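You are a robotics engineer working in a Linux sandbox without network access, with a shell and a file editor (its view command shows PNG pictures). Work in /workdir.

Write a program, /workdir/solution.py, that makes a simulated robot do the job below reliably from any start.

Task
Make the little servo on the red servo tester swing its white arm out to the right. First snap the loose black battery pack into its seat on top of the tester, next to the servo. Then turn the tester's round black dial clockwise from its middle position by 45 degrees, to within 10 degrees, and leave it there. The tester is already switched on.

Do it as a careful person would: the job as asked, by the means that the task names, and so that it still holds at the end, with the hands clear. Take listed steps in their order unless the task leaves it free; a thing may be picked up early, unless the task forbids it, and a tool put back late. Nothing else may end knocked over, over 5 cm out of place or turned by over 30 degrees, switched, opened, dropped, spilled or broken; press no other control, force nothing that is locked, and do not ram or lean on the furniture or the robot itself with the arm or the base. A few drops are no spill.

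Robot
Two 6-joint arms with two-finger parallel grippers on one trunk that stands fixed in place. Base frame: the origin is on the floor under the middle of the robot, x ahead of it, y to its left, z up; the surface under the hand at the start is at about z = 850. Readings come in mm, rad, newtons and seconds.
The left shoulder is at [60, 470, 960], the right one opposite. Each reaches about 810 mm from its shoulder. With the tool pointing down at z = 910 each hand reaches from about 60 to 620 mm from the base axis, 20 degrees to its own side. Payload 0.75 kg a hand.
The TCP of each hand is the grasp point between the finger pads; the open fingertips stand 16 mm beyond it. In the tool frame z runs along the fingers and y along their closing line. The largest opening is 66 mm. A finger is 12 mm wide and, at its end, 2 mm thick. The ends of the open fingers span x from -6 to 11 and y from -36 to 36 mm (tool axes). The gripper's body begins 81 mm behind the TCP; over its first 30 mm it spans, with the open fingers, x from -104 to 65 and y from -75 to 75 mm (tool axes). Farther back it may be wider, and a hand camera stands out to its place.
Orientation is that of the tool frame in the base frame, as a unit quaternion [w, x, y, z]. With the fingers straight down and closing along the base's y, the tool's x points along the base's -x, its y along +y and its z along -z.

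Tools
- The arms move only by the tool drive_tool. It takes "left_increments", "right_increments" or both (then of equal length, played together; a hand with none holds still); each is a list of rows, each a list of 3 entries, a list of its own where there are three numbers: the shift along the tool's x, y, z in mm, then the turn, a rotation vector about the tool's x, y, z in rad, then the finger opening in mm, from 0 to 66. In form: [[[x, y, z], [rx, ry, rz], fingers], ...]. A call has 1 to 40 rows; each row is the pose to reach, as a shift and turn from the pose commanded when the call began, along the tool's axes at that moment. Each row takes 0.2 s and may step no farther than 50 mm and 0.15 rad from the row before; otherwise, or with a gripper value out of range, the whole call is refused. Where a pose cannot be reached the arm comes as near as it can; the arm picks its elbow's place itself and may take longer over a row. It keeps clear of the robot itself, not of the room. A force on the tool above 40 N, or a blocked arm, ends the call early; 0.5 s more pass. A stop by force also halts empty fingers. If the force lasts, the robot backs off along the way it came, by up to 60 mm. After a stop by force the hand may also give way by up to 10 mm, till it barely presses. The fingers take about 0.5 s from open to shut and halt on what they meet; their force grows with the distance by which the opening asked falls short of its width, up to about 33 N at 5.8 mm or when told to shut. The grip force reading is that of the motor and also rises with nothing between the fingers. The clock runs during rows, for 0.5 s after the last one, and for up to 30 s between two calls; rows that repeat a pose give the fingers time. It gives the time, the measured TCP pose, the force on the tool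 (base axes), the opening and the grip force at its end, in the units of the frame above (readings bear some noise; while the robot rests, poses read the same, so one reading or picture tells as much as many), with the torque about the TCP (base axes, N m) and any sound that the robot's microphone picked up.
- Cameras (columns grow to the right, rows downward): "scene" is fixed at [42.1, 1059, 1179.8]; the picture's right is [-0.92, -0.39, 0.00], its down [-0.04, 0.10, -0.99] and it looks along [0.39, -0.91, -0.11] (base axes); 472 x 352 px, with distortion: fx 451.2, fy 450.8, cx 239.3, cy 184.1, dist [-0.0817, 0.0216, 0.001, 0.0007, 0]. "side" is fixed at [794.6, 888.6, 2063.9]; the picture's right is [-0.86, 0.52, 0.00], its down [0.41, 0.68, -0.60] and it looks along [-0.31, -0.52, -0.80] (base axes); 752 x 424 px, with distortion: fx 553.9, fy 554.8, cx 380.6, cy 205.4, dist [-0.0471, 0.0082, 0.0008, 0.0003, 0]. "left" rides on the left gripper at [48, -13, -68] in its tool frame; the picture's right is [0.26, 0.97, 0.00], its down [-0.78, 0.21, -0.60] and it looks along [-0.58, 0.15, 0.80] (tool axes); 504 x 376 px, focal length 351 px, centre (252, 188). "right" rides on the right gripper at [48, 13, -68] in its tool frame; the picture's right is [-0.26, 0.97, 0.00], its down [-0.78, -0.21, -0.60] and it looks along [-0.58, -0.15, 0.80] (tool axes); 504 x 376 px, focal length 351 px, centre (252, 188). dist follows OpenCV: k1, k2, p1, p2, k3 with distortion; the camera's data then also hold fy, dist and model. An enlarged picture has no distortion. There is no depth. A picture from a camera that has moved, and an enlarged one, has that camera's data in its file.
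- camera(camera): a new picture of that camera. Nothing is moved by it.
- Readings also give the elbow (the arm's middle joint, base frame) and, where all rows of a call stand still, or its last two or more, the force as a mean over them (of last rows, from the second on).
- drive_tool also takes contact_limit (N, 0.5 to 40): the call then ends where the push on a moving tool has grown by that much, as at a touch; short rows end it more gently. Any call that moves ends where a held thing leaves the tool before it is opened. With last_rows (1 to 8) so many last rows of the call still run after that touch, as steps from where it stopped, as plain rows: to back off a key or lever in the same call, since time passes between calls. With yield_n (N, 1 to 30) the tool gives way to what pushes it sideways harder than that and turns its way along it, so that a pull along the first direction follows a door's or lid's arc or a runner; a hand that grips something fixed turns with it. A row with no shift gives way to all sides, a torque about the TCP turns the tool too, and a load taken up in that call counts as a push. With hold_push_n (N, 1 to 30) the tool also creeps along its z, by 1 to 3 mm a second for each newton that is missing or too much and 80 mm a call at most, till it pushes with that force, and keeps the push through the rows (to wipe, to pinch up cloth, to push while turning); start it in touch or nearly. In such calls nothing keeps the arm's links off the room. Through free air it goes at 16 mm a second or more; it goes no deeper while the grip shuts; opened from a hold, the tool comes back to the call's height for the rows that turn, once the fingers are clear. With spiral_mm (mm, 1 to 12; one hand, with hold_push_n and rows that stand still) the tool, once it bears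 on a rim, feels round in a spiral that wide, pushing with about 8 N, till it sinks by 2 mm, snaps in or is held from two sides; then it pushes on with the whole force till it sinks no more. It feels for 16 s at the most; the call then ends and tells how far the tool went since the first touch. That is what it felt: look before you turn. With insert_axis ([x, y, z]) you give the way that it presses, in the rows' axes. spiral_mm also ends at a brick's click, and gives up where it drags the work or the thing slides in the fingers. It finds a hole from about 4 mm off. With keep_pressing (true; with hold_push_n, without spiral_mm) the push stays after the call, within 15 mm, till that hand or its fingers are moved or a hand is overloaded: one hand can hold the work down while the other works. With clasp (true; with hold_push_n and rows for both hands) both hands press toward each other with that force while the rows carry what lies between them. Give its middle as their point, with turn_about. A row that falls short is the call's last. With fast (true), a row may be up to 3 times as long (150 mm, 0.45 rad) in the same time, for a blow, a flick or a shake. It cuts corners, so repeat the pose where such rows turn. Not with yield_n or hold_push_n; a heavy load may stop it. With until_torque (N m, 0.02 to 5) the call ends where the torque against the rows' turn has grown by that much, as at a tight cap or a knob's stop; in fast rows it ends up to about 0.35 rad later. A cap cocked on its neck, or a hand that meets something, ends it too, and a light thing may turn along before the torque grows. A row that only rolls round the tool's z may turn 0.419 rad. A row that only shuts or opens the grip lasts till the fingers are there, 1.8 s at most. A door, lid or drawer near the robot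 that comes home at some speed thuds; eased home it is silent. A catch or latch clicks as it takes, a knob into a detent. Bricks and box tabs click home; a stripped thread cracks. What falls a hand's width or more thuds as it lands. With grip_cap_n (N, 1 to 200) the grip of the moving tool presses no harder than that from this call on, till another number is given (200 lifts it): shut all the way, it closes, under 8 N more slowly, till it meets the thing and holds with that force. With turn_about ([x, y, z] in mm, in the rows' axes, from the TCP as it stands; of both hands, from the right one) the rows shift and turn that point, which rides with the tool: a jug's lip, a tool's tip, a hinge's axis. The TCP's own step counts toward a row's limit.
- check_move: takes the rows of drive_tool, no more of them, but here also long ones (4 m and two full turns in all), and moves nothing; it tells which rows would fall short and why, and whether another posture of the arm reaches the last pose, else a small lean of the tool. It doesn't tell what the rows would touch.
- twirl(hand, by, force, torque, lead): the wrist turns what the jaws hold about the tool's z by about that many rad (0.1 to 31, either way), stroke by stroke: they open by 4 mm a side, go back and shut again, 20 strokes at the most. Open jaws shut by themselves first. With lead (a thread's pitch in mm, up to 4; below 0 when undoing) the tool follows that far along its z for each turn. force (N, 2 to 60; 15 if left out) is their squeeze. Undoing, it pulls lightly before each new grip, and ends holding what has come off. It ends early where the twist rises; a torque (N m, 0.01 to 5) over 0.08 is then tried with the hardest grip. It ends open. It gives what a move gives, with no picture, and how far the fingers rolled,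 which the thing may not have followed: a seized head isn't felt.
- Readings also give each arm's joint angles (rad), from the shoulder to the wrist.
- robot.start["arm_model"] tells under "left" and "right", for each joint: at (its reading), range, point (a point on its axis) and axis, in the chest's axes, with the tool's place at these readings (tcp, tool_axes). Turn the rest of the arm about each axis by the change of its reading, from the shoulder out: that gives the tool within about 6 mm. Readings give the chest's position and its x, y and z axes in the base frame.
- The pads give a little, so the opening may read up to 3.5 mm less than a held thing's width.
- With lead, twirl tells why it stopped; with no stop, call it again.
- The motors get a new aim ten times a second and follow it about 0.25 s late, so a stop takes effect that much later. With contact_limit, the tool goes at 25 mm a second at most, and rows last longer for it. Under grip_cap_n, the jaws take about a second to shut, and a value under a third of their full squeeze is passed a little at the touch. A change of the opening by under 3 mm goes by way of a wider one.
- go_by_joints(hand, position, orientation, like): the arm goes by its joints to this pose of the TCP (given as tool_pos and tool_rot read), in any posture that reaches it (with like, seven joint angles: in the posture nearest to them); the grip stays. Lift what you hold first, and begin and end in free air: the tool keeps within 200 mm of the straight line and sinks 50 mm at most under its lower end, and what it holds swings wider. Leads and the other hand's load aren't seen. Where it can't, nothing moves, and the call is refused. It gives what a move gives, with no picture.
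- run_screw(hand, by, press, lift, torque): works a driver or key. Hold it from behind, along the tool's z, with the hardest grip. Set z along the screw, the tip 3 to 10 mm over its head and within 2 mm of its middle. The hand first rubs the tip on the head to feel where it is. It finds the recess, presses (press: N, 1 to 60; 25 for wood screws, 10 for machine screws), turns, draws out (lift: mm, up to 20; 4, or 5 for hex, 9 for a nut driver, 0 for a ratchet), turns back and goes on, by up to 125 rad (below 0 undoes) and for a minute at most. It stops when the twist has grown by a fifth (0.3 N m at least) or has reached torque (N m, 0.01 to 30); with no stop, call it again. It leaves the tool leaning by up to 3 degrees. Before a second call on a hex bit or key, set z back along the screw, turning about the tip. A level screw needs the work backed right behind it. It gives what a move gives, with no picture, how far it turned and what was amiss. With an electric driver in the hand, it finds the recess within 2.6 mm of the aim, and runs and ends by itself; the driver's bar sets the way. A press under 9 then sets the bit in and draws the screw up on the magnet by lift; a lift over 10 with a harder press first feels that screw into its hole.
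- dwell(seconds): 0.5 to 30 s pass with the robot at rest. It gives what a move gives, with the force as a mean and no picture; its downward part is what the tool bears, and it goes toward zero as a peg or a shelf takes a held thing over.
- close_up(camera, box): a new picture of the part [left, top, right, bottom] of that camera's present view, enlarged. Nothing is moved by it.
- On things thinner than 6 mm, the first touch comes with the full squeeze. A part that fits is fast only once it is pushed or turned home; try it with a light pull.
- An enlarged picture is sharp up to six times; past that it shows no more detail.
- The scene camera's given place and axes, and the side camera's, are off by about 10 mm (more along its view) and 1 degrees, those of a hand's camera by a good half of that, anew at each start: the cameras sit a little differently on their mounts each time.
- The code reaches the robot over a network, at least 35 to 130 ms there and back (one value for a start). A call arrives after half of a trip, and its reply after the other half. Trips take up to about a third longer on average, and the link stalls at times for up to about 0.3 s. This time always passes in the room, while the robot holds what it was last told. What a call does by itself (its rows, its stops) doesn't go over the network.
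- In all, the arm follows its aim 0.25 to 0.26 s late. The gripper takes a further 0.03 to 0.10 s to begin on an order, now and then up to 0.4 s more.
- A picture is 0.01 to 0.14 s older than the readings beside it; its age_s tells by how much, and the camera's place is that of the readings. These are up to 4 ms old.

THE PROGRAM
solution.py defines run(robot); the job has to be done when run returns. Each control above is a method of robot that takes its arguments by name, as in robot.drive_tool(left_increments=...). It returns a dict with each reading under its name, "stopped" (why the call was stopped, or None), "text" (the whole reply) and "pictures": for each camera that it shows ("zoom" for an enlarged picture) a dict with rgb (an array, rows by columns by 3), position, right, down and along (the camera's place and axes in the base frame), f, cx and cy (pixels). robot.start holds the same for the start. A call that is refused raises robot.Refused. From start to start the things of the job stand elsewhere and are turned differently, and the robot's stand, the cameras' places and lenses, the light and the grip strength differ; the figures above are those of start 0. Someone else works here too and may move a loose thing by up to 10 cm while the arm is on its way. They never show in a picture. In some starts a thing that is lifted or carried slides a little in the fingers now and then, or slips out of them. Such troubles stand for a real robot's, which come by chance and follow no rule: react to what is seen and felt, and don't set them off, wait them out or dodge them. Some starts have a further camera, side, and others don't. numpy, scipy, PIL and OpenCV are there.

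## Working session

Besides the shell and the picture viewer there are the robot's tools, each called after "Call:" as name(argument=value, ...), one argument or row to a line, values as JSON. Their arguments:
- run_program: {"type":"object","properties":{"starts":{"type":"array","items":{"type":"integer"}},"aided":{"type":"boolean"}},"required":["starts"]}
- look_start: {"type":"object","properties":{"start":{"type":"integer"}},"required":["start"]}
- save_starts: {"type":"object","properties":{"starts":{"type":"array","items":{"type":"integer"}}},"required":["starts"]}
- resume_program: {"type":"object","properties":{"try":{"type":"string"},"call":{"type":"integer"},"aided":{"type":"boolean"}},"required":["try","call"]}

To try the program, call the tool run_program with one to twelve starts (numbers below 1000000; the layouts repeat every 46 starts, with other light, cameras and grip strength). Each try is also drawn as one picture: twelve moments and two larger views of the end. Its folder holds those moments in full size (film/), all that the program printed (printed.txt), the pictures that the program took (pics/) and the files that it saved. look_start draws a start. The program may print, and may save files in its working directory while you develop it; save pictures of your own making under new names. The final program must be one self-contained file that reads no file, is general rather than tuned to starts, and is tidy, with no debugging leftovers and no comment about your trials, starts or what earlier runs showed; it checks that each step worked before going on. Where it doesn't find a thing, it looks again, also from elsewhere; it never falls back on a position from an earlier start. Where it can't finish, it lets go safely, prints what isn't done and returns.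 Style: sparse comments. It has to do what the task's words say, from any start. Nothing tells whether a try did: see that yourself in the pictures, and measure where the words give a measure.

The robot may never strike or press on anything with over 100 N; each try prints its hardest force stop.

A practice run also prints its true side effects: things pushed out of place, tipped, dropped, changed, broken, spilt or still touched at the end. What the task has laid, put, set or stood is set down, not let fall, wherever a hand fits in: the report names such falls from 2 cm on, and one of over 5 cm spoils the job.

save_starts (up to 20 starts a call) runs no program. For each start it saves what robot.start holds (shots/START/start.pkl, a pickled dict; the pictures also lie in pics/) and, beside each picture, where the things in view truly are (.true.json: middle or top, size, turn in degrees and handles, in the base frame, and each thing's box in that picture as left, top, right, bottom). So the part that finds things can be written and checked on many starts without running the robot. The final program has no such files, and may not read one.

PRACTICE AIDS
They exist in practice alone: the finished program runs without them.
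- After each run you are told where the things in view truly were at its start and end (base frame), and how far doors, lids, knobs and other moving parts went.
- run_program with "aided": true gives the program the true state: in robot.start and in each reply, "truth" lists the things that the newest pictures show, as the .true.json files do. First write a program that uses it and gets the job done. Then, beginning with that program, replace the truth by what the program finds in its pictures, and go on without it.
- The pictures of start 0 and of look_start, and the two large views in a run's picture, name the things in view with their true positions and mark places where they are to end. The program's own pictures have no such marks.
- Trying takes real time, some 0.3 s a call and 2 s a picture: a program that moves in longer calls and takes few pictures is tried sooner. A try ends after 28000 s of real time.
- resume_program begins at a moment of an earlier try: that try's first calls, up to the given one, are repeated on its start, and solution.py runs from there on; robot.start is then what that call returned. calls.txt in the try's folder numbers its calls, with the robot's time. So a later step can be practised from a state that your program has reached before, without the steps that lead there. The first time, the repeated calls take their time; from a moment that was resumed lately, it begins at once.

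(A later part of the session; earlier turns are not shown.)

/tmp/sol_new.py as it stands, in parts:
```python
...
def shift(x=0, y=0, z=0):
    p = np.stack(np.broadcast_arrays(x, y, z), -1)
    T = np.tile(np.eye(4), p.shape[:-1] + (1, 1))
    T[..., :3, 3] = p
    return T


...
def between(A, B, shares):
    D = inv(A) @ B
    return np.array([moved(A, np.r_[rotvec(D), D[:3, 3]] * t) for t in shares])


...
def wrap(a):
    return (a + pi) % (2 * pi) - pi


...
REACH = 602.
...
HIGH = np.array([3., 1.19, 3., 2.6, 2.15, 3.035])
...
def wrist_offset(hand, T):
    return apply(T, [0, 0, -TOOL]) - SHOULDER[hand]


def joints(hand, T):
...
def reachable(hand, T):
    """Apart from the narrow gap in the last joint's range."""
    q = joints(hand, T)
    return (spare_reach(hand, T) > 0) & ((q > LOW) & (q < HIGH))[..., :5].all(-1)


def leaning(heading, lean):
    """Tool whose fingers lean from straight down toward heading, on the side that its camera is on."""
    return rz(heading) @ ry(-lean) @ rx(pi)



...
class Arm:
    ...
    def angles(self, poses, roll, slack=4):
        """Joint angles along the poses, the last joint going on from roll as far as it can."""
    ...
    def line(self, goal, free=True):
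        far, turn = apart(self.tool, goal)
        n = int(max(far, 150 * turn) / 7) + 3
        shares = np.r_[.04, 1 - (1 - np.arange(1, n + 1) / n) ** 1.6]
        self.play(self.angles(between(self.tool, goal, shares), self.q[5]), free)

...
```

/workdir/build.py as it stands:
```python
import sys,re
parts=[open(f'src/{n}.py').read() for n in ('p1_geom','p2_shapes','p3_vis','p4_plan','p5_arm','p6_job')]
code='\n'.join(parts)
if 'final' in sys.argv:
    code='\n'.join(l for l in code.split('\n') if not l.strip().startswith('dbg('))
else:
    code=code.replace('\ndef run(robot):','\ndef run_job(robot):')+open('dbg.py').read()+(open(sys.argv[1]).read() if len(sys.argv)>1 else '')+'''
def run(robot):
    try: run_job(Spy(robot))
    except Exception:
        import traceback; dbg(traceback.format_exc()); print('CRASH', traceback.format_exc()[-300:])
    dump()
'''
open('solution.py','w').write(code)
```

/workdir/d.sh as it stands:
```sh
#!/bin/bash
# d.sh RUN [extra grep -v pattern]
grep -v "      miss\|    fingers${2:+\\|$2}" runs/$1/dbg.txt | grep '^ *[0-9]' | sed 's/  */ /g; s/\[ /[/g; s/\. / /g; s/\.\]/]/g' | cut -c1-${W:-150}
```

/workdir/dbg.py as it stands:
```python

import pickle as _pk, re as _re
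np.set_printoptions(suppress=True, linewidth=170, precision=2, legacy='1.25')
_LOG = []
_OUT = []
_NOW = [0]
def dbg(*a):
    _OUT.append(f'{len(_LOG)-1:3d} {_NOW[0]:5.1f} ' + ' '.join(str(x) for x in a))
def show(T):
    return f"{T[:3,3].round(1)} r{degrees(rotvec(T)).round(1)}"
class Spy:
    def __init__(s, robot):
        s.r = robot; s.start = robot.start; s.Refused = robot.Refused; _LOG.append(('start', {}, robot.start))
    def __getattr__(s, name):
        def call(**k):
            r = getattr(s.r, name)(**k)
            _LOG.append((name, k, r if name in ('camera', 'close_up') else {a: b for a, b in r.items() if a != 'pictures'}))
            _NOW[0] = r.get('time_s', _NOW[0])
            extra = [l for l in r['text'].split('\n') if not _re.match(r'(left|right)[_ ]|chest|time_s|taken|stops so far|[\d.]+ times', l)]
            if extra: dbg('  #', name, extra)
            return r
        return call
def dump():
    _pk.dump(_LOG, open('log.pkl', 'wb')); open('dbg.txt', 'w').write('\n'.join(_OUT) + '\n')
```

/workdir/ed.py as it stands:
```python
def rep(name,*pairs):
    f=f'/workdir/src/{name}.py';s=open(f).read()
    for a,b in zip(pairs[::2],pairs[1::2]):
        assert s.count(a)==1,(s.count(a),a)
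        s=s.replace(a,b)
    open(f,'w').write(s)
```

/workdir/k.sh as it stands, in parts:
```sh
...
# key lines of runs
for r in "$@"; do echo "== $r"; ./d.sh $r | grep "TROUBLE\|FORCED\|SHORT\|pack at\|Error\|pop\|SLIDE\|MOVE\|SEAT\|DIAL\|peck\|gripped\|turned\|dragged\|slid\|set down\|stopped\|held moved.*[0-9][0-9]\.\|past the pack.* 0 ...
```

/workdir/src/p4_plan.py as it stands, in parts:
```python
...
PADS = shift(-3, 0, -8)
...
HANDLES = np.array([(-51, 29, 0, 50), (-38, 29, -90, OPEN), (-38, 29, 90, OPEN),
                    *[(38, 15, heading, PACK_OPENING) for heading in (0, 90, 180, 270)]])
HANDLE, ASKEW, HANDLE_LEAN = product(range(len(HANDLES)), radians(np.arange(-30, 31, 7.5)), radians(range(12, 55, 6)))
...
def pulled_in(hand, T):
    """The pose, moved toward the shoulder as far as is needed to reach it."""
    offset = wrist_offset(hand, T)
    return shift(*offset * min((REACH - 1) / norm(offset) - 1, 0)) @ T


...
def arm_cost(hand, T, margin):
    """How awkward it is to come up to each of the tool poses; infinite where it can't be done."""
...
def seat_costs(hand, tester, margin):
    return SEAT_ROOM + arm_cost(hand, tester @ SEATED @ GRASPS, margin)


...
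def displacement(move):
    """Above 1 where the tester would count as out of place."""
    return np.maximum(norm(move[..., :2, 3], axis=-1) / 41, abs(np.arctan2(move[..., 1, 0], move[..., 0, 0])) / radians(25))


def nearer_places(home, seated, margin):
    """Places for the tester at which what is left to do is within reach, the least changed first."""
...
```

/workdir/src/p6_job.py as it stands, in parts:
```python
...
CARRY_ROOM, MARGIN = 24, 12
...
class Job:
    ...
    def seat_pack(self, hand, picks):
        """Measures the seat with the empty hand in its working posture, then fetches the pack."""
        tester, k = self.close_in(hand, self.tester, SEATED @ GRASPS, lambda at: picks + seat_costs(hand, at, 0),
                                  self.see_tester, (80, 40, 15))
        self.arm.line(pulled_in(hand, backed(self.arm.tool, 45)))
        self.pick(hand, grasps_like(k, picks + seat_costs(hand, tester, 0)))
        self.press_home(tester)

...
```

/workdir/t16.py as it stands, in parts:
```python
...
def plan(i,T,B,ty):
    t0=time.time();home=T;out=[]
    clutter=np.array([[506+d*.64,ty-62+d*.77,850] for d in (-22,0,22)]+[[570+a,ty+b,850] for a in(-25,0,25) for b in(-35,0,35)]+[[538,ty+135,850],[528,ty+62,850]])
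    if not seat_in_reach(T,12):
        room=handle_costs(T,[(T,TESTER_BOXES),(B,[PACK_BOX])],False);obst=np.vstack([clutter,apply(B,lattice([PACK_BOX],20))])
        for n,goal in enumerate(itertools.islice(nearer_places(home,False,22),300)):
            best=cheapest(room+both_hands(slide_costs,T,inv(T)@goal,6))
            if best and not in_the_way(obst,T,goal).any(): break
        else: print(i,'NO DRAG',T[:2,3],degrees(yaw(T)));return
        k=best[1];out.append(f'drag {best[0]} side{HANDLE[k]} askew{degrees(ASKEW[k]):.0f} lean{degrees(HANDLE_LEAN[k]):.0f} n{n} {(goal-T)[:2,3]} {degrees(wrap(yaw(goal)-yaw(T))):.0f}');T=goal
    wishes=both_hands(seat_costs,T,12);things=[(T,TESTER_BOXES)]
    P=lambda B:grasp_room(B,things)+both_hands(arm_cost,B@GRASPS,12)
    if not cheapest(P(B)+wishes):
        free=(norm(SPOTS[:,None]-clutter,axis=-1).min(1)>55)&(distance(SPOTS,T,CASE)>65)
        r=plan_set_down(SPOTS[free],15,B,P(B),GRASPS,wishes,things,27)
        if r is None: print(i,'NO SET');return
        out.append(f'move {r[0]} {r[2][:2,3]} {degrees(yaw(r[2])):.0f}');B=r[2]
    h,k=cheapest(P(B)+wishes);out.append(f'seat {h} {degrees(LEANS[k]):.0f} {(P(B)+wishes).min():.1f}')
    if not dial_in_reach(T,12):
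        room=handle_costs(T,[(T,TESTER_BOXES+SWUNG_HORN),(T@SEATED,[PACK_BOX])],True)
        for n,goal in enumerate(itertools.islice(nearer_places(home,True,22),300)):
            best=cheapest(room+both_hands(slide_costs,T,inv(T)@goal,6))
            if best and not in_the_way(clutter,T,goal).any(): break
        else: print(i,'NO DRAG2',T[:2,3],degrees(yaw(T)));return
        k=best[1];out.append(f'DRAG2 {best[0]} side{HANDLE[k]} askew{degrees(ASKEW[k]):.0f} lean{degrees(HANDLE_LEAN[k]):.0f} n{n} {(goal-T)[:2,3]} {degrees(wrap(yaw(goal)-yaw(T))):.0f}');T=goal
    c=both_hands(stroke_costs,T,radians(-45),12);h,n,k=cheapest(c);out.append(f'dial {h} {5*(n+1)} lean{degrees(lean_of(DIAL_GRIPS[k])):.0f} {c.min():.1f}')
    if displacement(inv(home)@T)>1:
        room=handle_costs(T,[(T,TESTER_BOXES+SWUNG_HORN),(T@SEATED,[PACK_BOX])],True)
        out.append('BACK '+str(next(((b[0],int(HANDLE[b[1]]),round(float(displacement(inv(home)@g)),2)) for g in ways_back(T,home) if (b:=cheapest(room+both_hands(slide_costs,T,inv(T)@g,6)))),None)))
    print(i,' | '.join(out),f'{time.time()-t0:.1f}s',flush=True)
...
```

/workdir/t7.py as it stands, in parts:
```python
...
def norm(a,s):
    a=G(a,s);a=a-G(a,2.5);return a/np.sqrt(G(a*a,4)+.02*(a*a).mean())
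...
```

```bash
cd /workdir; python3 - <<'E'
from ed import rep
rep('p4_plan','''SLIDE_GRIPS = (shift(HANDLES[HANDLE, 0], 26, HANDLES[HANDLE, 1])
               @ leaning(radians(HANDLES[HANDLE, 2]) + ASKEW, HANDLE_LEAN) @ PADS)
''','''# Unless the servo is gripped lengthwise, the closing fingers turn the tester square to them.
SLIDE_GRIPS, SLIDE_HOLDS = (shift(HANDLES[HANDLE, 0], 26, HANDLES[HANDLE, 1])
                            @ leaning(radians(HANDLES[HANDLE, 2]) + askew, HANDLE_LEAN) @ PADS
                            for askew in (ASKEW, ASKEW * np.isin(HANDLE, (1, 2))))
''','''def pulled_in(hand, T):
    """The pose, moved toward the shoulder as far as is needed to reach it."""
    offset = wrist_offset(hand, T)
    return shift(*offset * min((REACH - 1) / norm(offset) - 1, 0)) @ T
''','''def pulled_in(hand, T, spare=12):
    """The pose, moved toward the shoulder as far as is needed to reach it with so much to spare."""
    offset = wrist_offset(hand, T)
    return shift(*offset * min((REACH - spare) / norm(offset) - 1, 0)) @ T
''','def nearer_places(home, seated, margin):','def nearer_places(tester, home, seated, margin):',
'''    places = places[np.argsort(displacement(inv(home) @ places) + np.hypot(x, y) / 400 + abs(turn) / 4)]
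''','''    change = displacement(inv(home) @ places) + displacement(inv(tester) @ places) / 2
    places = places[np.argsort(change + np.hypot(x, y) / 300 + abs(turn) / 3)]
''','''    start, end = tester @ SLIDE_GRIPS, tester @ move @ SLIDE_GRIPS
    first, last = joints(hand, start)[:, 5], joints(hand, end)[:, 5]
    beyond = np.maximum(abs(first + wrap(last - first)) - HIGH[5], 0)
    cost = arm_cost(hand, start, margin) + arm_cost(hand, end, 0) / 2 + 5 * abs(ASKEW) + 10 * beyond
    return np.where(beyond < .2, cost, inf)
''','''    start, way = tester @ SLIDE_GRIPS, between(tester, tester @ move, (.4, .7, 1))[:, None] @ SLIDE_HOLDS
    beyond = np.maximum(abs(np.unwrap(joints(hand, np.array([start, *way]))[..., 5], axis=0)[-1]) - HIGH[5], 0)
    cost = arm_cost(hand, start, margin) + arm_cost(hand, way[-1], 0) / 2 + 5 * abs(ASKEW) + 10 * beyond
    return np.where((beyond < .2) & reachable(hand, way).all(0), cost, inf)
''')
rep('p6_job','end = tester @ move @ SLIDE_GRIPS[k]','end = tester @ move @ SLIDE_HOLDS[k]','guess = arm.tool @ inv(SLIDE_GRIPS[k])','guess = arm.tool @ inv(SLIDE_HOLDS[k])',
'arm.line(pulled_in(hand, T), free=False)','arm.line(pulled_in(hand, T, 1), free=False)',
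'arm.angles([pulled_in(hand, T) for T in','arm.angles([pulled_in(hand, T, 1) for T in',
'nearer_places(home, self.seated','nearer_places(self.tester, home, self.seated',
'lambda at: picks + seat_costs(hand, at, 0),','\n                                  lambda at: picks + seat_costs(hand, at, self.margin / 2),',
'CARRY_ROOM, MARGIN = 24, 12','CARRY_ROOM, MARGIN = 24, 14',
'min(job.margin + 6 * isinstance(trouble, OutOfReach), 30)','min(job.margin + 5 * isinstance(trouble, OutOfReach), 25)')
E
sed -i 's/SEATED @ GRASPS, $/SEATED @ GRASPS,/' src/p6_job.py
sed -i 's/nearer_places(home,/nearer_places(T,home,/g; s/,12)/,14)/g; s/,22)/,24)/g' t16.py
python3 build.py; python3 t16.py | grep "drag\|DRAG\|NO" | cut -c1-170;  W=150 ./d.sh 024_start58 "    tester\|    label\|None\|boxes\|mark\|past the\|close \|held m\|dial \|in seat\|tester at\|pack at" | sed "s/# drive_tool \[//; s/: the force on the tool passed.*/ F/; s/'stopped in //; s/ r\[[^]]*\]$//" | cut -c1-80 | tr '\n' '|'
```

```text
0 drag left side0 askew0 lean30 n0 [-20.   0.] -7 | seat right 42 1.9 | dial right 45 lean30 0.8 0.8s
1 drag left side2 askew-22 lean48 n0 [-50.  40.] -42 | seat left 42 1.4 | dial left 45 lean30 0.6 | BACK ('left', 0, 0.0) 1.5s
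4 drag left side2 askew-7 lean48 n3 [-50.  10.] -28 | move right [460. -80.] -120 | seat left 42 1.4 | dial left 45 lean36 1.4 | BACK ('left', 2, 0.19) 3.2s
8 drag right side0 askew0 lean48 n0 [-30. -10.] -21 | seat right 42 2.1 | dial right 45 lean30 0.2 0.7s
9 drag left side0 askew0 lean24 n0 [-20.  10.] 0 | move right [420. -80.] -75 | seat left 30 0.8 | dial left 45 lean36 0.9 2.3s
12 drag right side0 askew0 lean24 n0 [-40. -40.] 7 | seat right 30 1.5 | dial right 45 lean30 0.5 | BACK ('right', 0, 0.0) 1.7s
14 drag right side2 askew30 lean54 n0 [0. 0.] -7 | seat right 42 1.4 | dial right 25 lean48 4.7 0.7s
15 drag right side0 askew0 lean30 n0 [-30.  30.] -7 | move right [ 340. -160.] 0 | seat left 42 1.7 | dial right 25 lean42 3.8 | BACK ('right', 0, 0.0) 3.7s
16 move right [ 460. -160.] -135 | seat right 30 0.4 | DRAG2 left side5 askew0 lean30 n0 [-10.   0.] 7 | dial left 20 lean42 5.6 3.1s
17 drag left side0 askew0 lean24 n0 [-30.  10.] 0 | seat left 30 1.0 | dial left 45 lean36 1.0 0.8s
18 seat right 24 0.1 | DRAG2 right side5 askew0 lean24 n0 [-10.  10.] 7 | dial left 25 lean48 4.6 1.1s
20 move right [ 460. -160.] -150 | seat right 30 1.2 | DRAG2 right side1 askew-30 lean36 n0 [-50. -20.] -28 | dial right 25 lean24 4.5 | BACK ('right', 1, 0.0) 9.2s
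21 drag left side0 askew0 lean36 n0 [-20. -10.] -14 | seat right 42 2.0 | dial left 35 lean42 3.0 0.9s
22 drag left side2 askew0 lean42 n0 [-20.  20.] -14 | move right [460. -80.] -120 | seat left 42 1.2 | dial left 45 lean30 0.5 2.2s
28 drag right side2 askew0 lean48 n0 [-20. -20.] -21 | seat right 42 1.9 | dial right 45 lean36 0.7 0.8s
32 drag left side0 askew0 lean24 n0 [-40.  10.] 7 | seat left 30 1.7 | dial left 45 lean30 0.2 | BACK ('left', 0, 0.0) 1.5s
34 drag left side0 askew-7 lean36 n0 [-40. -10.] -7 | seat right 42 2.4 | dial right 45 lean42 1.6 | BACK ('left', 0, 0.0) 1.4s
35 move right [460.   0.] 0 | seat left 24 0.1 | DRAG2 left side5 askew0 lean54 n0 [-40.  10.] 28 | dial left 20 lean42 6.4 | BACK ('left', 5, 0.0) 6.6s
 11 32.0 SLIDE ('right', 34) [-10 49 0]| 19 53.8 gripped servo 20.1 18.2| 20 56.4 slid [-0.5 5.9 -1.8]| 25 62.4 dragged [-12.1 42.4 0 ]| 30 72.6 MOVE PACK right 40 [380 -120 865] r[0 0 60] False| 37 88.8 gripped 43.4 33.2 off [-0.9 0.5 -0.8]| 43 102.6 set down [-2.1 1.2 1.3]| 52 118.4 SEAT ('left', 43) 2.9| 61 143.9 row 3 (left hand) F| 70 158.9 gripped 43.2 32.9 off [-0.5 -1.2 1.2]| 76 174.9 row 6 (left hand) F| 79 178.3 row 5 (left hand) F| 81 180.3 row 3 (left hand) F| 84 184.4 row 9 (left hand) F| 85 185.2 peck [0 0] [-0 -0.6 6.8] r[-0.1 0.1 -0.2] -> [-0.1 1.1 4 ] r[0.6 0.4 0| 88 189.0 row 4 (left hand) F| 90 190.9 row 3 (left hand) F| 92 192.8 row 3 (left hand) F| 93 193.6 TROUBLE stopped in row 3 (left hand) F| 94 196.1 row 6 (left hand) F| 96 198.1 row 4 (left hand) F| 98 200.1 row 3 (left hand) F|100 202.1 row 3 (left hand) F|102 204.2 row 4 (left hand) F|107 219.0 set down [0.3 -0.7 -0.4]|119 237.8 SLIDE ('right', 34) [-7 22.4 0 ]|128 266.1 gripped servo 20.0 20.4|129 268.2 slid [0.2 6.9 -0.1]|134 274.4 dragged [-22.6 55.3 0 ]|139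 282.6 SEAT ('left', 43) 2.2|155 318.1 gripped 43.3 32.5 off [-1.4 -0.9 0.2]|161 332.5 row 3 (left hand) F|165 339.4 'heard: snap']|165 339.4 peck [0 0] [-0.1 -0 4.2] r[0.2 -0.2 -0.1] -> [-0.5 1.1 0.2] r[0.8 0.2 |173 348.3 DIAL ('right', 8, 94) -45|184 379.9 turned -44 -> 43.0|192 388.4 SLIDE ('right', 35) [9.6 -59 0 ]|199 401.2 gripped servo 19.8 19.3|200 404.0 slid [-0.3 -7.1 0.8]|205 410.1 dragged [-0.5 8.9 0 ]|
```

```bash
cd /workdir && ls && wc -l src/*.py solution.py && cat k.sh d.sh build.py
```

```text
build.py
carry.pkl
d.sh
dbg.py
ed.py
exp.py
exp_drop.py
exp_snap.py
exp_twist.py
fake.py
forces.py
k.sh
kin.py
lags.py
lib.py
mk.py
mkset.py
mont.py
old
pics
pm.py
replay.py
runs
shots
solution.py
src
start0
t1.py
t10.py
t11.py
t12.py
t13.py
t14.py
t15.py
t16.py
t16o.py
t17.py
t18.py
t19.py
t2.py
t20.py
t21.py
t22.py
t23.py
t24.py
t25.py
t26.py
t27.py
t28.py
t29.py
t3.py
t30.py
t31.py
t32.py
t33.py
t34.py
t35.py
t36.py
t37.py
t38.py
t4.py
t5.py
t6.py
t7.py
t8.py
t9.py
tab.py
v
vis0.py
   164 src/p1_geom.py
    37 src/p2_shapes.py
   424 src/p3_vis.py
   204 src/p4_plan.py
   192 src/p5_arm.py
   500 src/p6_job.py
  1556 solution.py
  3077 total
#!/bin/bash
# key lines of runs
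for r in "$@"; do echo "== $r"; ./d.sh $r | grep "TROUBLE\|FORCED\|SHORT\|pack at\|Error\|pop\|SLIDE\|MOVE\|SEAT\|DIAL\|peck\|gripped\|turned\|dragged\|slid\|set down\|stopped\|held moved.*[0-9][0-9]\.\|past the pack.* 0\.[0-3][0-9]* [0-9]*$" | sed "s/# drive_tool \[//; s/: the force on the tool passed.*//; s/^ *\([0-9]*\) [0-9.]* /\1 /; s/ r\[[^]]*\]$//" | cut -c1-110 | tr '\n' '|'; echo; done
#!/bin/bash
# d.sh RUN [extra grep -v pattern]
grep -v "      miss\|    fingers${2:+\\|$2}" runs/$1/dbg.txt | grep '^ *[0-9]' | sed 's/  */ /g; s/\[ /[/g; s/\. / /g; s/\.\]/]/g' | cut -c1-${W:-150}
import sys,re
parts=[open(f'src/{n}.py').read() for n in ('p1_geom','p2_shapes','p3_vis','p4_plan','p5_arm','p6_job')]
code='\n'.join(parts)
if 'final' in sys.argv:
    code='\n'.join(l for l in code.split('\n') if not l.strip().startswith('dbg('))
else:
    code=code.replace('\ndef run(robot):','\ndef run_job(robot):')+open('dbg.py').read()+(open(sys.argv[1]).read() if len(sys.argv)>1 else '')+'''
def run(robot):
    try: run_job(Spy(robot))
    except Exception:
        import traceback; dbg(traceback.format_exc()); print('CRASH', traceback.format_exc()[-300:])
    dump()
'''
open('solution.py','w').write(code)
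```

```bash
cd /workdir && cat src/p6_job.py
```

```text
# ---------------------------------------------------------------- the job

DIAL_GOAL, DIAL_TOLERANCE, DIAL_PLAY = radians([45, 5, 1.5])
CARRY_ROOM, MARGIN = 24, 14
DOWN = np.array([0, 0, -1.])
LOOKOUTS = grid(400, 680, -450, 450, 140, TABLE).reshape(-1, 3)
PECKS = grid(-6, 6, -6, 6, .4)[..., :2]
SLIDES = shift(z=np.arange(-8, 25, 8))[:, None, None] @ ry(radians(range(-30, 31, 15)))[:, None] @ rz(radians([-7, 0, 7]))


class Job:
    def __init__(self, robot):
        self.link = Link(robot)
        self.arms = {hand: Arm(self.link, hand) for hand in SIDE}
        self.arm = None
        self.tester = self.grabbed_at = None
        self.dragged = np.eye(4)
        self.pack, self.box, self.label, self.way_back = None, PACK_BOX, "up", None
        self.ground = np.zeros(GROUND.shape[:2])
        self.may_be_tipped, self.seated, self.dial = False, False, None
        self.margin = MARGIN

    def things(self, pack=True):
        known = [(self.tester, TESTER_BOXES + SWUNG_HORN if self.seated else TESTER_BOXES)]
        known += [(self.pack, [self.box])] * (pack and (self.arm is None or self.arm.held is None))
        return [(at, boxes) for at, boxes in known if at is not None]

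    def pack_rides(self):
        return self.pack is not None and self.pack[2, 3] > TESTER_TOP + 5

    def level_under(self, T):
        return TESTER_TOP if (abs(apply(inv(self.tester), T[:3, 3])[:2]) < CASE[0][1:4:2]).all() else TABLE

    def clutter(self):
        X = GROUND[self.ground < 0]
        return X[np.all([distance(X, at, boxes) > 15 for at, boxes in self.things()], 0)]

    def use(self, hand):
        if self.arm not in (None, self.arms[hand]):
            self.arm.park(self.things())
        self.arm = self.arms[hand]
        return self.arm

    def park(self):
        for arm in [self.arm] if self.arm else self.arms.values():
            with suppress(Trouble):
                arm.park(self.things())

    # ------------------------------------------------------------ finding things

    def look_at(self, target, far, direction=DOWN):
        """A view of the target from about that direction, or None where no hand gets there."""
        costs = both_hands(view_costs, target, direction, far)
        for cost, (hand, arm) in zip(costs, self.arms.items()):
            cost += abs(joints(hand, view_poses(hand, target, far)) - arm.q).max(1) / 6 + .5 * (arm is not self.arm)
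        if not (best := cheapest(costs)):
            return None
        self.use(best[0]).travel(view_poses(best[0], target, far)[best[1]], self.things(), 40)
        return self.arm.look()

    def look_around(self, near):
        """Views of the table, first of where the thing last was and then of what hasn't been seen."""
        targets = np.vstack([LOOKOUTS.mean(0) if near is None else np.r_[near[:2, 3], TABLE], LOOKOUTS])
        around = targets[:, None] + grid(-60, 60, -60, 60, 20).reshape(-1, 3)
        far, seen = norm(targets - targets[0], axis=1), np.zeros(around.shape[:2], bool)
        for _ in targets:
            k = np.argmin(far + 400 * seen.mean(1))
            far[k] = inf
            if view := self.look_at(targets[k], 380):
                seen |= view.shows(around)
                yield view

    def note_tester(self, T):
        """Takes a sighting of the tester; gives the correction that levels the hand's readings."""
        C = levelling(T, self.arm.tool[:3, 3], TESTER_TOP)
        if self.pack_rides():
            self.pack = C @ T @ inv(self.tester) @ self.pack
        self.tester = C @ T
        if self.grabbed_at is not None:
            self.dragged, self.grabbed_at = self.dragged @ inv(self.grabbed_at) @ self.tester, None
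        return C

    def tester_model(self):
        return LOADED_TESTER if self.link.snapped else BARE_TESTER

    def spot_tester(self, view):
        """Tells whether the view shows the tester, and if so levels the view by it."""
        if (T := search_tester(view, self.tester_model())) is not None:
            C = self.note_tester(T)
            view.at, view.blockers = C @ view.at, [(C @ at, boxes) for at, boxes in view.blockers]
            dbg("  tester at", show(self.tester))
        return T is not None

    def note_ground(self, view, things):
        seen = bare_ground(view, things)
        self.ground = np.where(seen, seen, self.ground)

    def spot_box(self, view, tester_seen, near=None):
        """Something like the pack, on the table or else on the tester."""
        def allowed(X):
            reach = np.min([norm(X - at, axis=-1) for at in SHOULDER.values()], 0)
            return (reach < 790) & (near is None or near_to(near, 60)(X))

        def beside(X):
            return allowed(X) & (distance(X, self.tester @ shift(z=10), CASE) > (8 if tester_seen else 35))

        def on_top(X):
            free = (distance(X, self.tester @ shift(z=35), CASE) < 1) & (distance(X, self.tester, SERVO + DIAL) > 14)
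            return allowed(X) & free & (distance(X, self.tester @ SEATED, [(0,) * 6]) > 30 * seat_is_bare(view, self.tester))

        return (search_box(view, TABLE, self.things(False), beside)
                or tester_seen and search_box(view, TESTER_TOP, [], on_top))

    def examine(self, T):
        """Looks at what may be the pack from nearer, to learn where it is and which way its label faces."""
        if not (view := self.look_at(T[:3, 3], 240)):
            return False
        T, box, score = self.spot_box(view, self.spot_tester(view), T) or (T, None, 0)
        flat = shift(*T[:2, 3], TABLE + PACK_BOX[5] + 15 * (T[2, 3] > TESTER_TOP))
        zoom = self.arm.close_up(view, flat, (-60, 60, -60, 60, 0, 30))
        if (upright := search_label(zoom, variants(view, flat, (0, 20), range(0, 360, 10)), 40)) is not None:
            lying = shift(*upright[:2, 3], self.level_under(upright) + PACK_BOX[5]) @ rz(yaw(upright))
            self.pack, self.box, self.label = upright if tilt(upright) > .2 else lying, PACK_BOX, "up"
            self.may_be_tipped = False
        elif not (box and self.may_be_tipped and self.examine_side(T, box, score)):
            return False
        self.note_ground(view, self.things() + [(self.tester, [(-90, 90, -77, 77, -30, 15)])])
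        dbg("  pack at", show(self.pack), self.label)
        return True

    def examine_side(self, T, box, score):
        """Makes sure of a tipped pack by a slanting look; if it stands, its label is to face along its -x."""
        for pack in sorted((T, T @ rz(pi)), key=lambda U: -U[0, 0]):
            view = self.look_at(pack[:3, 3], 270, pack[:3, :3] @ [.7, 0, -.7])
            if view and (found := search_box(view, T[2, 3] - box[5], [], near_to(T, 45), [box], T)):
                if found[2] > score + .1 and abs(sin(yaw(found[0]) - yaw(T))) > .4:
                    return self.examine_side(*found)
                face = pose(pack[:3, :3], found[0][:3, 3]) @ ry(-pi / 2)
                zoom = self.arm.close_up(view, face, (-35, 35, -35, 35, 0, 15))
                faces = search_label(zoom, variants(view, face, (-15, 0, 15), range(0, 360, 90)), 18) is not None
                self.pack, self.box = pack if faces else pack @ rz(pi), box
                self.label = "down" if box == FLAT_BOX else "side"
                return True
        return False

    def in_seat(self, T):
        D = inv(self.tester @ SEATED) @ T
        return self.link.snapped and norm(D[:2, 3]) < 7 and abs(yaw(D)) < .2

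    def check_seat(self, view):
        seat = self.tester @ SEATED
        T = search_label(self.arm.close_up(view, seat, (-30, 30, -30, 30, 0, 15)), variants(view, seat, (-8, 0, 8), 0), 8)
        dbg("  in seat", T is not None and show(inv(seat) @ T))
        return T is not None and self.in_seat(T)

    def check_dial(self, view, tester):
        zoom = self.arm.close_up(view, tester @ shift(*DIAL_AT), (-16, 16, -16, 16, 10, 18))
        if (angle := read_dial(zoom, tester)) is not None:
            self.dial = angle
        dbg("  dial", angle and round(degrees(angle), 1))
        return angle is not None

    def leads(self, view):
        """Places where the pack may be, the likeliest first."""
        leads = [self.spot_box(view, True)]
        if self.pack is None:
            leads += [self.spot_box(arm.first_view, False) for arm in self.arms.values()]
        else:
            leads += [(self.pack, self.box, inf)]
        yield from sorted(filter(None, leads), key=lambda lead: -lead[2])
        yield from (self.spot_box(view, self.spot_tester(view)) for view in self.look_around(self.pack))

    def survey(self):
        view = next(filter(self.spot_tester, self.look_around(self.tester)), None)
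        if view is None:
            raise Trouble("the tester is nowhere to be seen")
        self.seated = self.link.snapped and self.check_seat(view)
        if self.seated:
            self.pack, self.box, self.label = self.tester @ SEATED, PACK_BOX, "up"
            self.note_ground(view, self.things())
            self.check_dial(view, self.tester)
            return
        self.note_ground(view, self.things(False))
        if not any(found and self.examine(found[0]) for found in self.leads(view)):
            self.may_be_tipped = True
            raise Trouble("the pack is nowhere to be seen")
        self.seated = self.label == "up" and self.in_seat(self.pack)

    # ------------------------------------------------------------ coming up to things

    def see_tester(self, guess, by_pack=False):
        loose = self.pack_rides() and not self.link.snapped
        view = self.view = self.arm.look([(guess @ inv(self.tester) @ self.pack, [self.box])] if loose else [])
        T = search_tester(view, self.tester_model(), guess)
        if T is None and by_pack:
            T = search_label(view, variants(view, guess @ SEATED, (-15, 0, 15), (-10, 0, 10)), 25)
            T = None if T is None else T @ inv(SEATED)
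        if T is None:
            raise Trouble("the tester is not where it was")
        self.note_tester(T)
        return T

    def see_pack(self, guess):
        view, T = self.arm.look(), None
        if self.label == "up":
            T = search_label(view, guess, 8)
            if T is None:
                T = search_label(view, variants(view, guess, (-15, 0, 15), (-10, 0, 10)), 45)
        elif found := search_box(view, self.pack[2, 3] - self.box[5], [], near_to(guess, 45), [self.box], guess):
            period = pi if self.label == "side" else pi / 2
            T = found[0] @ rz(period * round(wrap(yaw(guess) - yaw(found[0])) / period))
        if T is None:
            raise Trouble("the pack is not where it was")
        self.pack = T if tilt(self.pack) > .2 else shift(*T[:2, 3], self.pack[2, 3]) @ rz(yaw(T))
        return T

    def close_in(self, hand, at, grips, costs, see, distances):
        """Measures a thing anew from each of the distances; gives its pose and the index of the best grip."""
        arm, k, things, known = self.use(hand), None, self.things(), at
        for far in distances:
            cost = costs(at) + (0 if k is None else norm(grips - grips[k], axis=(1, 2)).clip(0, 1) * 3)
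            if cost.min() == inf:
                raise OutOfReach(f"the {hand} hand finds no grip within reach")
            k = cost.argmin()
            far = next((more for more in range(far, 80, 4) if clearance(
                backed(known @ grips[k], more), things, gripper_points(OPEN)) > far / 5), 80)
            arm.travel(backed(at @ grips[k], far), self.things(), 30, at @ grips[k])
            guess, at = at, see(at)
            dbg("   close", hand, far, k, round(cost[k], 1), "jump", show(inv(guess) @ at), "q", arm.q)
            if (np.array(apart(guess, at)) > (50, .35)).any():
                raise Trouble("something has been moved")
        if abs(arm.q[5] + wrap(joints(hand, at @ grips[k])[5] - arm.q[5])) > HIGH[5] + .16:
            raise OutOfReach(f"the {hand} wrist can't turn far enough")
        return at, k

    # ------------------------------------------------------------ the pack

    def pick(self, hand, costs):
        pack, k = self.close_in(hand, self.pack, GRASPS, lambda at: costs + arm_cost(hand, at @ GRASPS, 0),
                                self.see_pack, (80, 30))
        arm = self.arm
        arm.grip(PACK_OPENING)
        arm.line(pack @ GRASPS[k])
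        arm.grip(0)
        dbg("  gripped", arm.width, arm.squeeze, "off", show(inv(pack) @ arm.tool @ inv(GRASPS[k])))
        if min(abs(arm.width + 1 - side) for side in (30, 44, 48)) > 3.5:
            raise Trouble("the fingers didn't close on the pack")
        arm.held, self.way_back = inv(arm.tool) @ pack, (arm.tool, self.bottom(pack))
        arm.line(pulled_in(hand, shift(z=20) @ arm.tool))
        if self.label == "up":
            self.check_held(arm.look())
        return k

    def check_held(self, view):
        arm = self.arm
        if (T := search_label(view, arm.tool @ SLIDES @ arm.held, 12)) is None:
            raise Trouble("the pack can't be made out between the fingers")
        dbg("   held moved", show(inv(arm.tool @ arm.held) @ T))
        arm.held = inv(arm.tool) @ T

    def bottom(self, pack):
        return apply(pack, lattice([self.box], 99))[:, 2].min()

    def set_down(self, tool, level):
        """Lowers the pack onto that level, with the hand in the given pose but for its height."""
        arm = self.arm

        def above(z):
            return shift(z=level + z - self.bottom(tool @ arm.held)) @ tool

        arm.travel(above(30), self.things(), CARRY_ROOM, tool)
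        if self.label == "up":
            with suppress(Trouble):
                self.check_held(arm.look())
        arm.line(pulled_in(arm.hand, above(7)))
        arm.press(arm.tool[2, 3] - above(-3)[2, 3], 6)
        dbg("  set down", show(inv(above(0)) @ arm.tool))
        self.pack, self.way_back = above(0) @ arm.held, None
        arm.release(PACK_OPENING)

    def move_pack(self, picks, wishes, tip_over):
        """Picks the pack and sets it down elsewhere, tipped toward its far side if asked."""
        holds, box = (TIPPED, STANDING_BOX if self.label == "down" else FLAT_BOX) if tip_over else (GRASPS, self.box)
        known = sample(blur(self.ground != 0, 8), (SPOTS[None, :, :2] - GROUND[0, 0, :2]) / CELL)[0] > .45
        free = norm(SPOTS[:, None] - self.clutter(), axis=-1).min(1, initial=inf) > 55
        free &= distance(SPOTS, self.tester, CASE) > 65
        for spots in (SPOTS[free & known], SPOTS[free]):
            if plan := plan_set_down(spots, box[5], self.pack, picks, holds, wishes, self.things(False), self.margin + 15):
                break
        else:
            raise NoPlan("no way to move the pack")
        hand, k, place = plan
        dbg("MOVE PACK", hand, k, show(place), tip_over)
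        taken = self.pick(hand, grasps_like(k, picks[list(SIDE).index(hand)]))
        self.may_be_tipped |= tip_over
        self.set_down(place @ holds[k] @ inv(GRASPS[k]) @ GRASPS[taken], TABLE)

    def seat_pack(self, hand, picks):
        """Measures the seat with the empty hand in its working posture, then fetches the pack."""
        tester, k = self.close_in(hand, self.tester, SEATED @ GRASPS,
                                  lambda at: picks + seat_costs(hand, at, self.margin / 2),
                                  self.see_tester, (80, 40, 15))
        self.arm.line(pulled_in(hand, backed(self.arm.tool, 45)))
        self.pick(hand, grasps_like(k, picks + seat_costs(hand, tester, 0)))
        self.press_home(tester)

    def press_home(self, tester):
        """Presses the pack where its sockets are likeliest to meet the studs, until it snaps."""
        arm = self.arm

        def over(z, offset=(0, 0)):
            return tester @ shift(*offset, z) @ SEATED @ inv(arm.held)

        arm.travel(over(30), self.things(), CARRY_ROOM, over(0))
        chance, drift = np.exp(-norm(PECKS, axis=-1) ** 2 / 8), np.zeros(2)
        for peck in range(10):
            view = arm.look()
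            self.check_held(view)
            view.blockers.append((arm.tool @ arm.held, [(-23, 23, -25, 25, -16, 16)]))
            seen, fits = fit_edges(BARE_TESTER, view, tester, (9, 6, 4, 2, 2), (1e6, 1e6, 2e4, 3, 3, 100))
            dbg("   past the pack", show(inv(tester @ SEATED) @ seen @ SEATED), round(fits.mean(), 2), fits.sum())
            if fits.mean() > .4:
                tester = seen if apart(seen @ SEATED, tester @ SEATED)[0] > 2.5 else tester
            elif fits.mean() < .25 and len(fits) > 25 or not red_case_at(view, tester):
                raise Trouble("the tester is not where it was")
            if clearance(self.tester @ inv(tester) @ over(0), self.things(), gripper_points(round(arm.width))) < -3:
                raise Trouble("the pack has slid too far in the fingers")
            target = PECKS.reshape(-1, 2)[blur(chance, 2).argmax()]
            arm.line(over(18, target - drift))
            arm.line(over(6, target - drift))
            landed = inv(tester @ SEATED) @ arm.tool @ arm.held
            arm.press(landed[2, 3] - 2, 10)
            dbg("  peck", target.round(1), show(landed), "->", show(inv(tester @ SEATED) @ arm.tool @ arm.held), self.link.snapped)
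            if self.link.snapped:
                self.pack, self.way_back, self.margin = self.tester @ SEATED, None, MARGIN
                return arm.release(PACK_OPENING)
            drift += .6 * (landed[:2, 3] - target)
            chance *= 1 - .9 * np.exp(-(norm(PECKS - landed[:2, 3], axis=-1) / 1.7) ** 4)
            arm.line(pulled_in(arm.hand, over(28)))
        raise Trouble("the pack didn't snap in")

    def work_on_pack(self):
        self.link.snapped = False
        picks = grasp_room(self.pack, self.things(False)) + both_hands(arm_cost, self.pack @ GRASPS, self.margin)
        if self.label == "up":
            wishes = both_hands(seat_costs, self.tester, self.margin)
        else:
            wishes = np.tile(np.where((LEANS > .6) & ((HEADINGS == 0) | (self.label == "down")), 0, inf), (2, 1))
        best = cheapest(picks + wishes)
        if best and self.label == "up" and not self.pack_rides():
            dbg("SEAT", best, round((picks + wishes).min(), 1))
            self.seat_pack(best[0], picks[list(SIDE).index(best[0])])
        elif best and self.label != "up":
            self.move_pack(picks + wishes, None, True)
        else:
            self.move_pack(picks, wishes, False)

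    # ------------------------------------------------------------ the tester

    def slide_tester(self, goals):
        """Slides the tester to the first of the goals that it can."""
        room, obstacles = handle_costs(self.tester, self.things(), self.seated), self.clutter()
        if not self.pack_rides():
            obstacles = np.vstack([obstacles, apply(self.pack, lattice([self.box], 20))])
        for goal in itertools.islice(goals, 300):
            move = inv(self.tester) @ goal
            best = cheapest(room + both_hands(slide_costs, self.tester, move, self.margin / 2))
            if best and in_the_way(obstacles, self.tester, goal).sum() < (1 if self.margin else 30):
                break
        else:
            raise NoPlan("no way to slide the tester")
        hand = best[0]
        dbg("SLIDE", best, show(move))
        tester, k = self.close_in(hand, self.tester, SLIDE_GRIPS, lambda at: room + slide_costs(hand, at, move, 0),
                                  partial(self.see_tester, by_pack=self.seated), (80, 30))
        arm = self.arm
        arm.grip(SLIDE_OPENINGS[k])
        arm.line(tester @ SLIDE_GRIPS[k])
        self.grabbed_at = self.tester
        arm.grip(0, 20)
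        dbg("  gripped servo", arm.width, arm.squeeze)
        if arm.width < 14:
            raise Trouble("the fingers didn't get hold of the tester")
        end = tester @ move @ SLIDE_HOLDS[k]
        stages = int(apart(arm.tool, end)[0] / 15) + 1 if BY_PACK[k] else 1
        for T in between(arm.tool, shift(z=-1) @ end, np.arange(1, stages + 1) / stages):
            if BY_PACK[k]:
                self.keep_seated()
            arm.line(pulled_in(hand, T, 1), free=False)
        dbg("  slid", show(inv(end) @ arm.tool))
        guess = arm.tool @ inv(SLIDE_HOLDS[k])
        if BY_PACK[k]:
            self.keep_seated()
        arm.release(SLIDE_OPENINGS[k])
        self.see_tester(guess, self.seated)
        dbg("  dragged", show(self.dragged))

    def keep_seated(self):
        if not self.link.snapped:
            self.arm.press(3, 10)
        if not self.link.snapped:
            raise Trouble("the pack has come loose")

    def turn_dial(self):
        angle = (self.dial or 0) - DIAL_GOAL
        best = cheapest(both_hands(stroke_costs, self.tester, angle, self.margin))
        if not best:
            raise Trouble("the dial is out of reach")
        hand = best[0]
        dbg("DIAL", best, round(degrees(angle)))
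        tester, k = self.close_in(hand, self.tester, DIAL_GRIPS, lambda at: stroke_costs(hand, at, angle, 0).min(0),
                                  self.see_tester, (80, 32))
        arm = self.arm
        if self.check_dial(self.view, tester) and abs(self.dial - DIAL_GOAL - angle) > radians(8):
            return
        part = DIAL_STEP * (stroke_costs(hand, tester, angle, 0)[:, k].argmin() + 1.5)
        part = np.clip((self.dial or 0) - DIAL_GOAL, -part, part) + DIAL_PLAY * np.sign(angle)
        arm.grip(DIAL_OPENING)
        arm.line(tester @ DIAL_GRIPS[k])
        arm.grip(0, 12)
        dbg("  gripped dial", arm.width, arm.squeeze, "off", show(inv(tester @ DIAL_GRIPS[k]) @ arm.tool))
        if not 16 < arm.width < 30:
            raise Trouble("the fingers didn't close on the dial")
        axis, start = tester @ shift(*DIAL_AT), arm.tool
        turns = np.linspace(0, part, int(abs(part) / radians(3)) + 3)[1:]
        arm.play(arm.angles([pulled_in(hand, T, 1) for T in shift(z=-1) @ axis @ rz(turns) @ inv(axis) @ start], arm.q[5]), False)
        self.dial = (self.dial or 0) - yaw(inv(axis) @ arm.tool @ inv(start) @ axis)
        dbg("  turned", round(degrees(part)), "->", round(degrees(self.dial), 1))
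        arm.release(DIAL_OPENING)

    # ------------------------------------------------------------ all of it

    def dial_is_set(self):
        return self.dial is not None and abs(self.dial - DIAL_GOAL) < DIAL_TOLERANCE

    def undone(self):
        wants = [("the pack is not snapped into its seat", self.seated),
                 ("the dial is not at 45 degrees", self.dial_is_set()),
                 ("the tester is not back in its place", displacement(self.dragged) < 1)]
        return [what for what, done in wants if not done]

    def step(self):
        home = self.tester @ inv(self.dragged)
        if self.seated and self.dial_is_set():
            return self.slide_tester(ways_back(self.tester, home))
        room = grasp_room(self.pack, self.things(False))

        def in_reach(tester, margin):
            if self.seated:
                return dial_in_reach(tester, margin)
            picks = room + both_hands(arm_cost, tester @ inv(self.tester) @ self.pack @ GRASPS, margin)
            return (picks.min() < inf or not self.pack_rides()) and seat_in_reach(tester, margin)

        if not in_reach(self.tester, self.margin):
            try:
                places = nearer_places(self.tester, home, self.seated, self.margin + 10)
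                return self.slide_tester(T for T in places if in_reach(T, self.margin + 10))
            except NoPlan:
                self.margin = 0
        return self.turn_dial() if self.seated else self.work_on_pack()

    def let_go(self):
        """Sets down what is held, opens the fingers and takes the hand away."""
        if not (arm := self.arm):
            return
        for back in (True, True, False):
            with suppress(Trouble):
                if arm.held is not None and not self.link.snapped:
                    self.set_down(*self.way_back if back else (arm.tool, self.level_under(arm.tool)))
        if self.way_back:
            self.pack = shift(*arm.tool[:2, 3], self.level_under(arm.tool) + PACK_BOX[5])
            self.way_back, self.may_be_tipped = None, True
        with suppress(Trouble):
            if arm.opening < OPEN or arm.tool[2, 3] < TESTER_TOP + 70:
                arm.release(np.clip(arm.width + 14, DIAL_OPENING, OPEN))


def run(robot):
    job, setbacks = Job(robot), []
    job.park()
    for _ in range(30):
        try:
            job.survey()
            if not job.undone():
                break
            job.step()
        except Trouble as trouble:
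            dbg("TROUBLE", trouble)
            dbg(print("Setback:", str(trouble)[:70]))
            setbacks.append(trouble)
            job.margin = 0 if isinstance(trouble, NoPlan) else min(job.margin + 5 * isinstance(trouble, OutOfReach), 25)
            job.let_go()
            if len(setbacks) > 8:
                break
    job.park()
    if job.undone():
        print("Not done:", "; ".join(job.undone()), *[f"({trouble})" for trouble in setbacks[-1:]])
    else:
        print("Done.")
```

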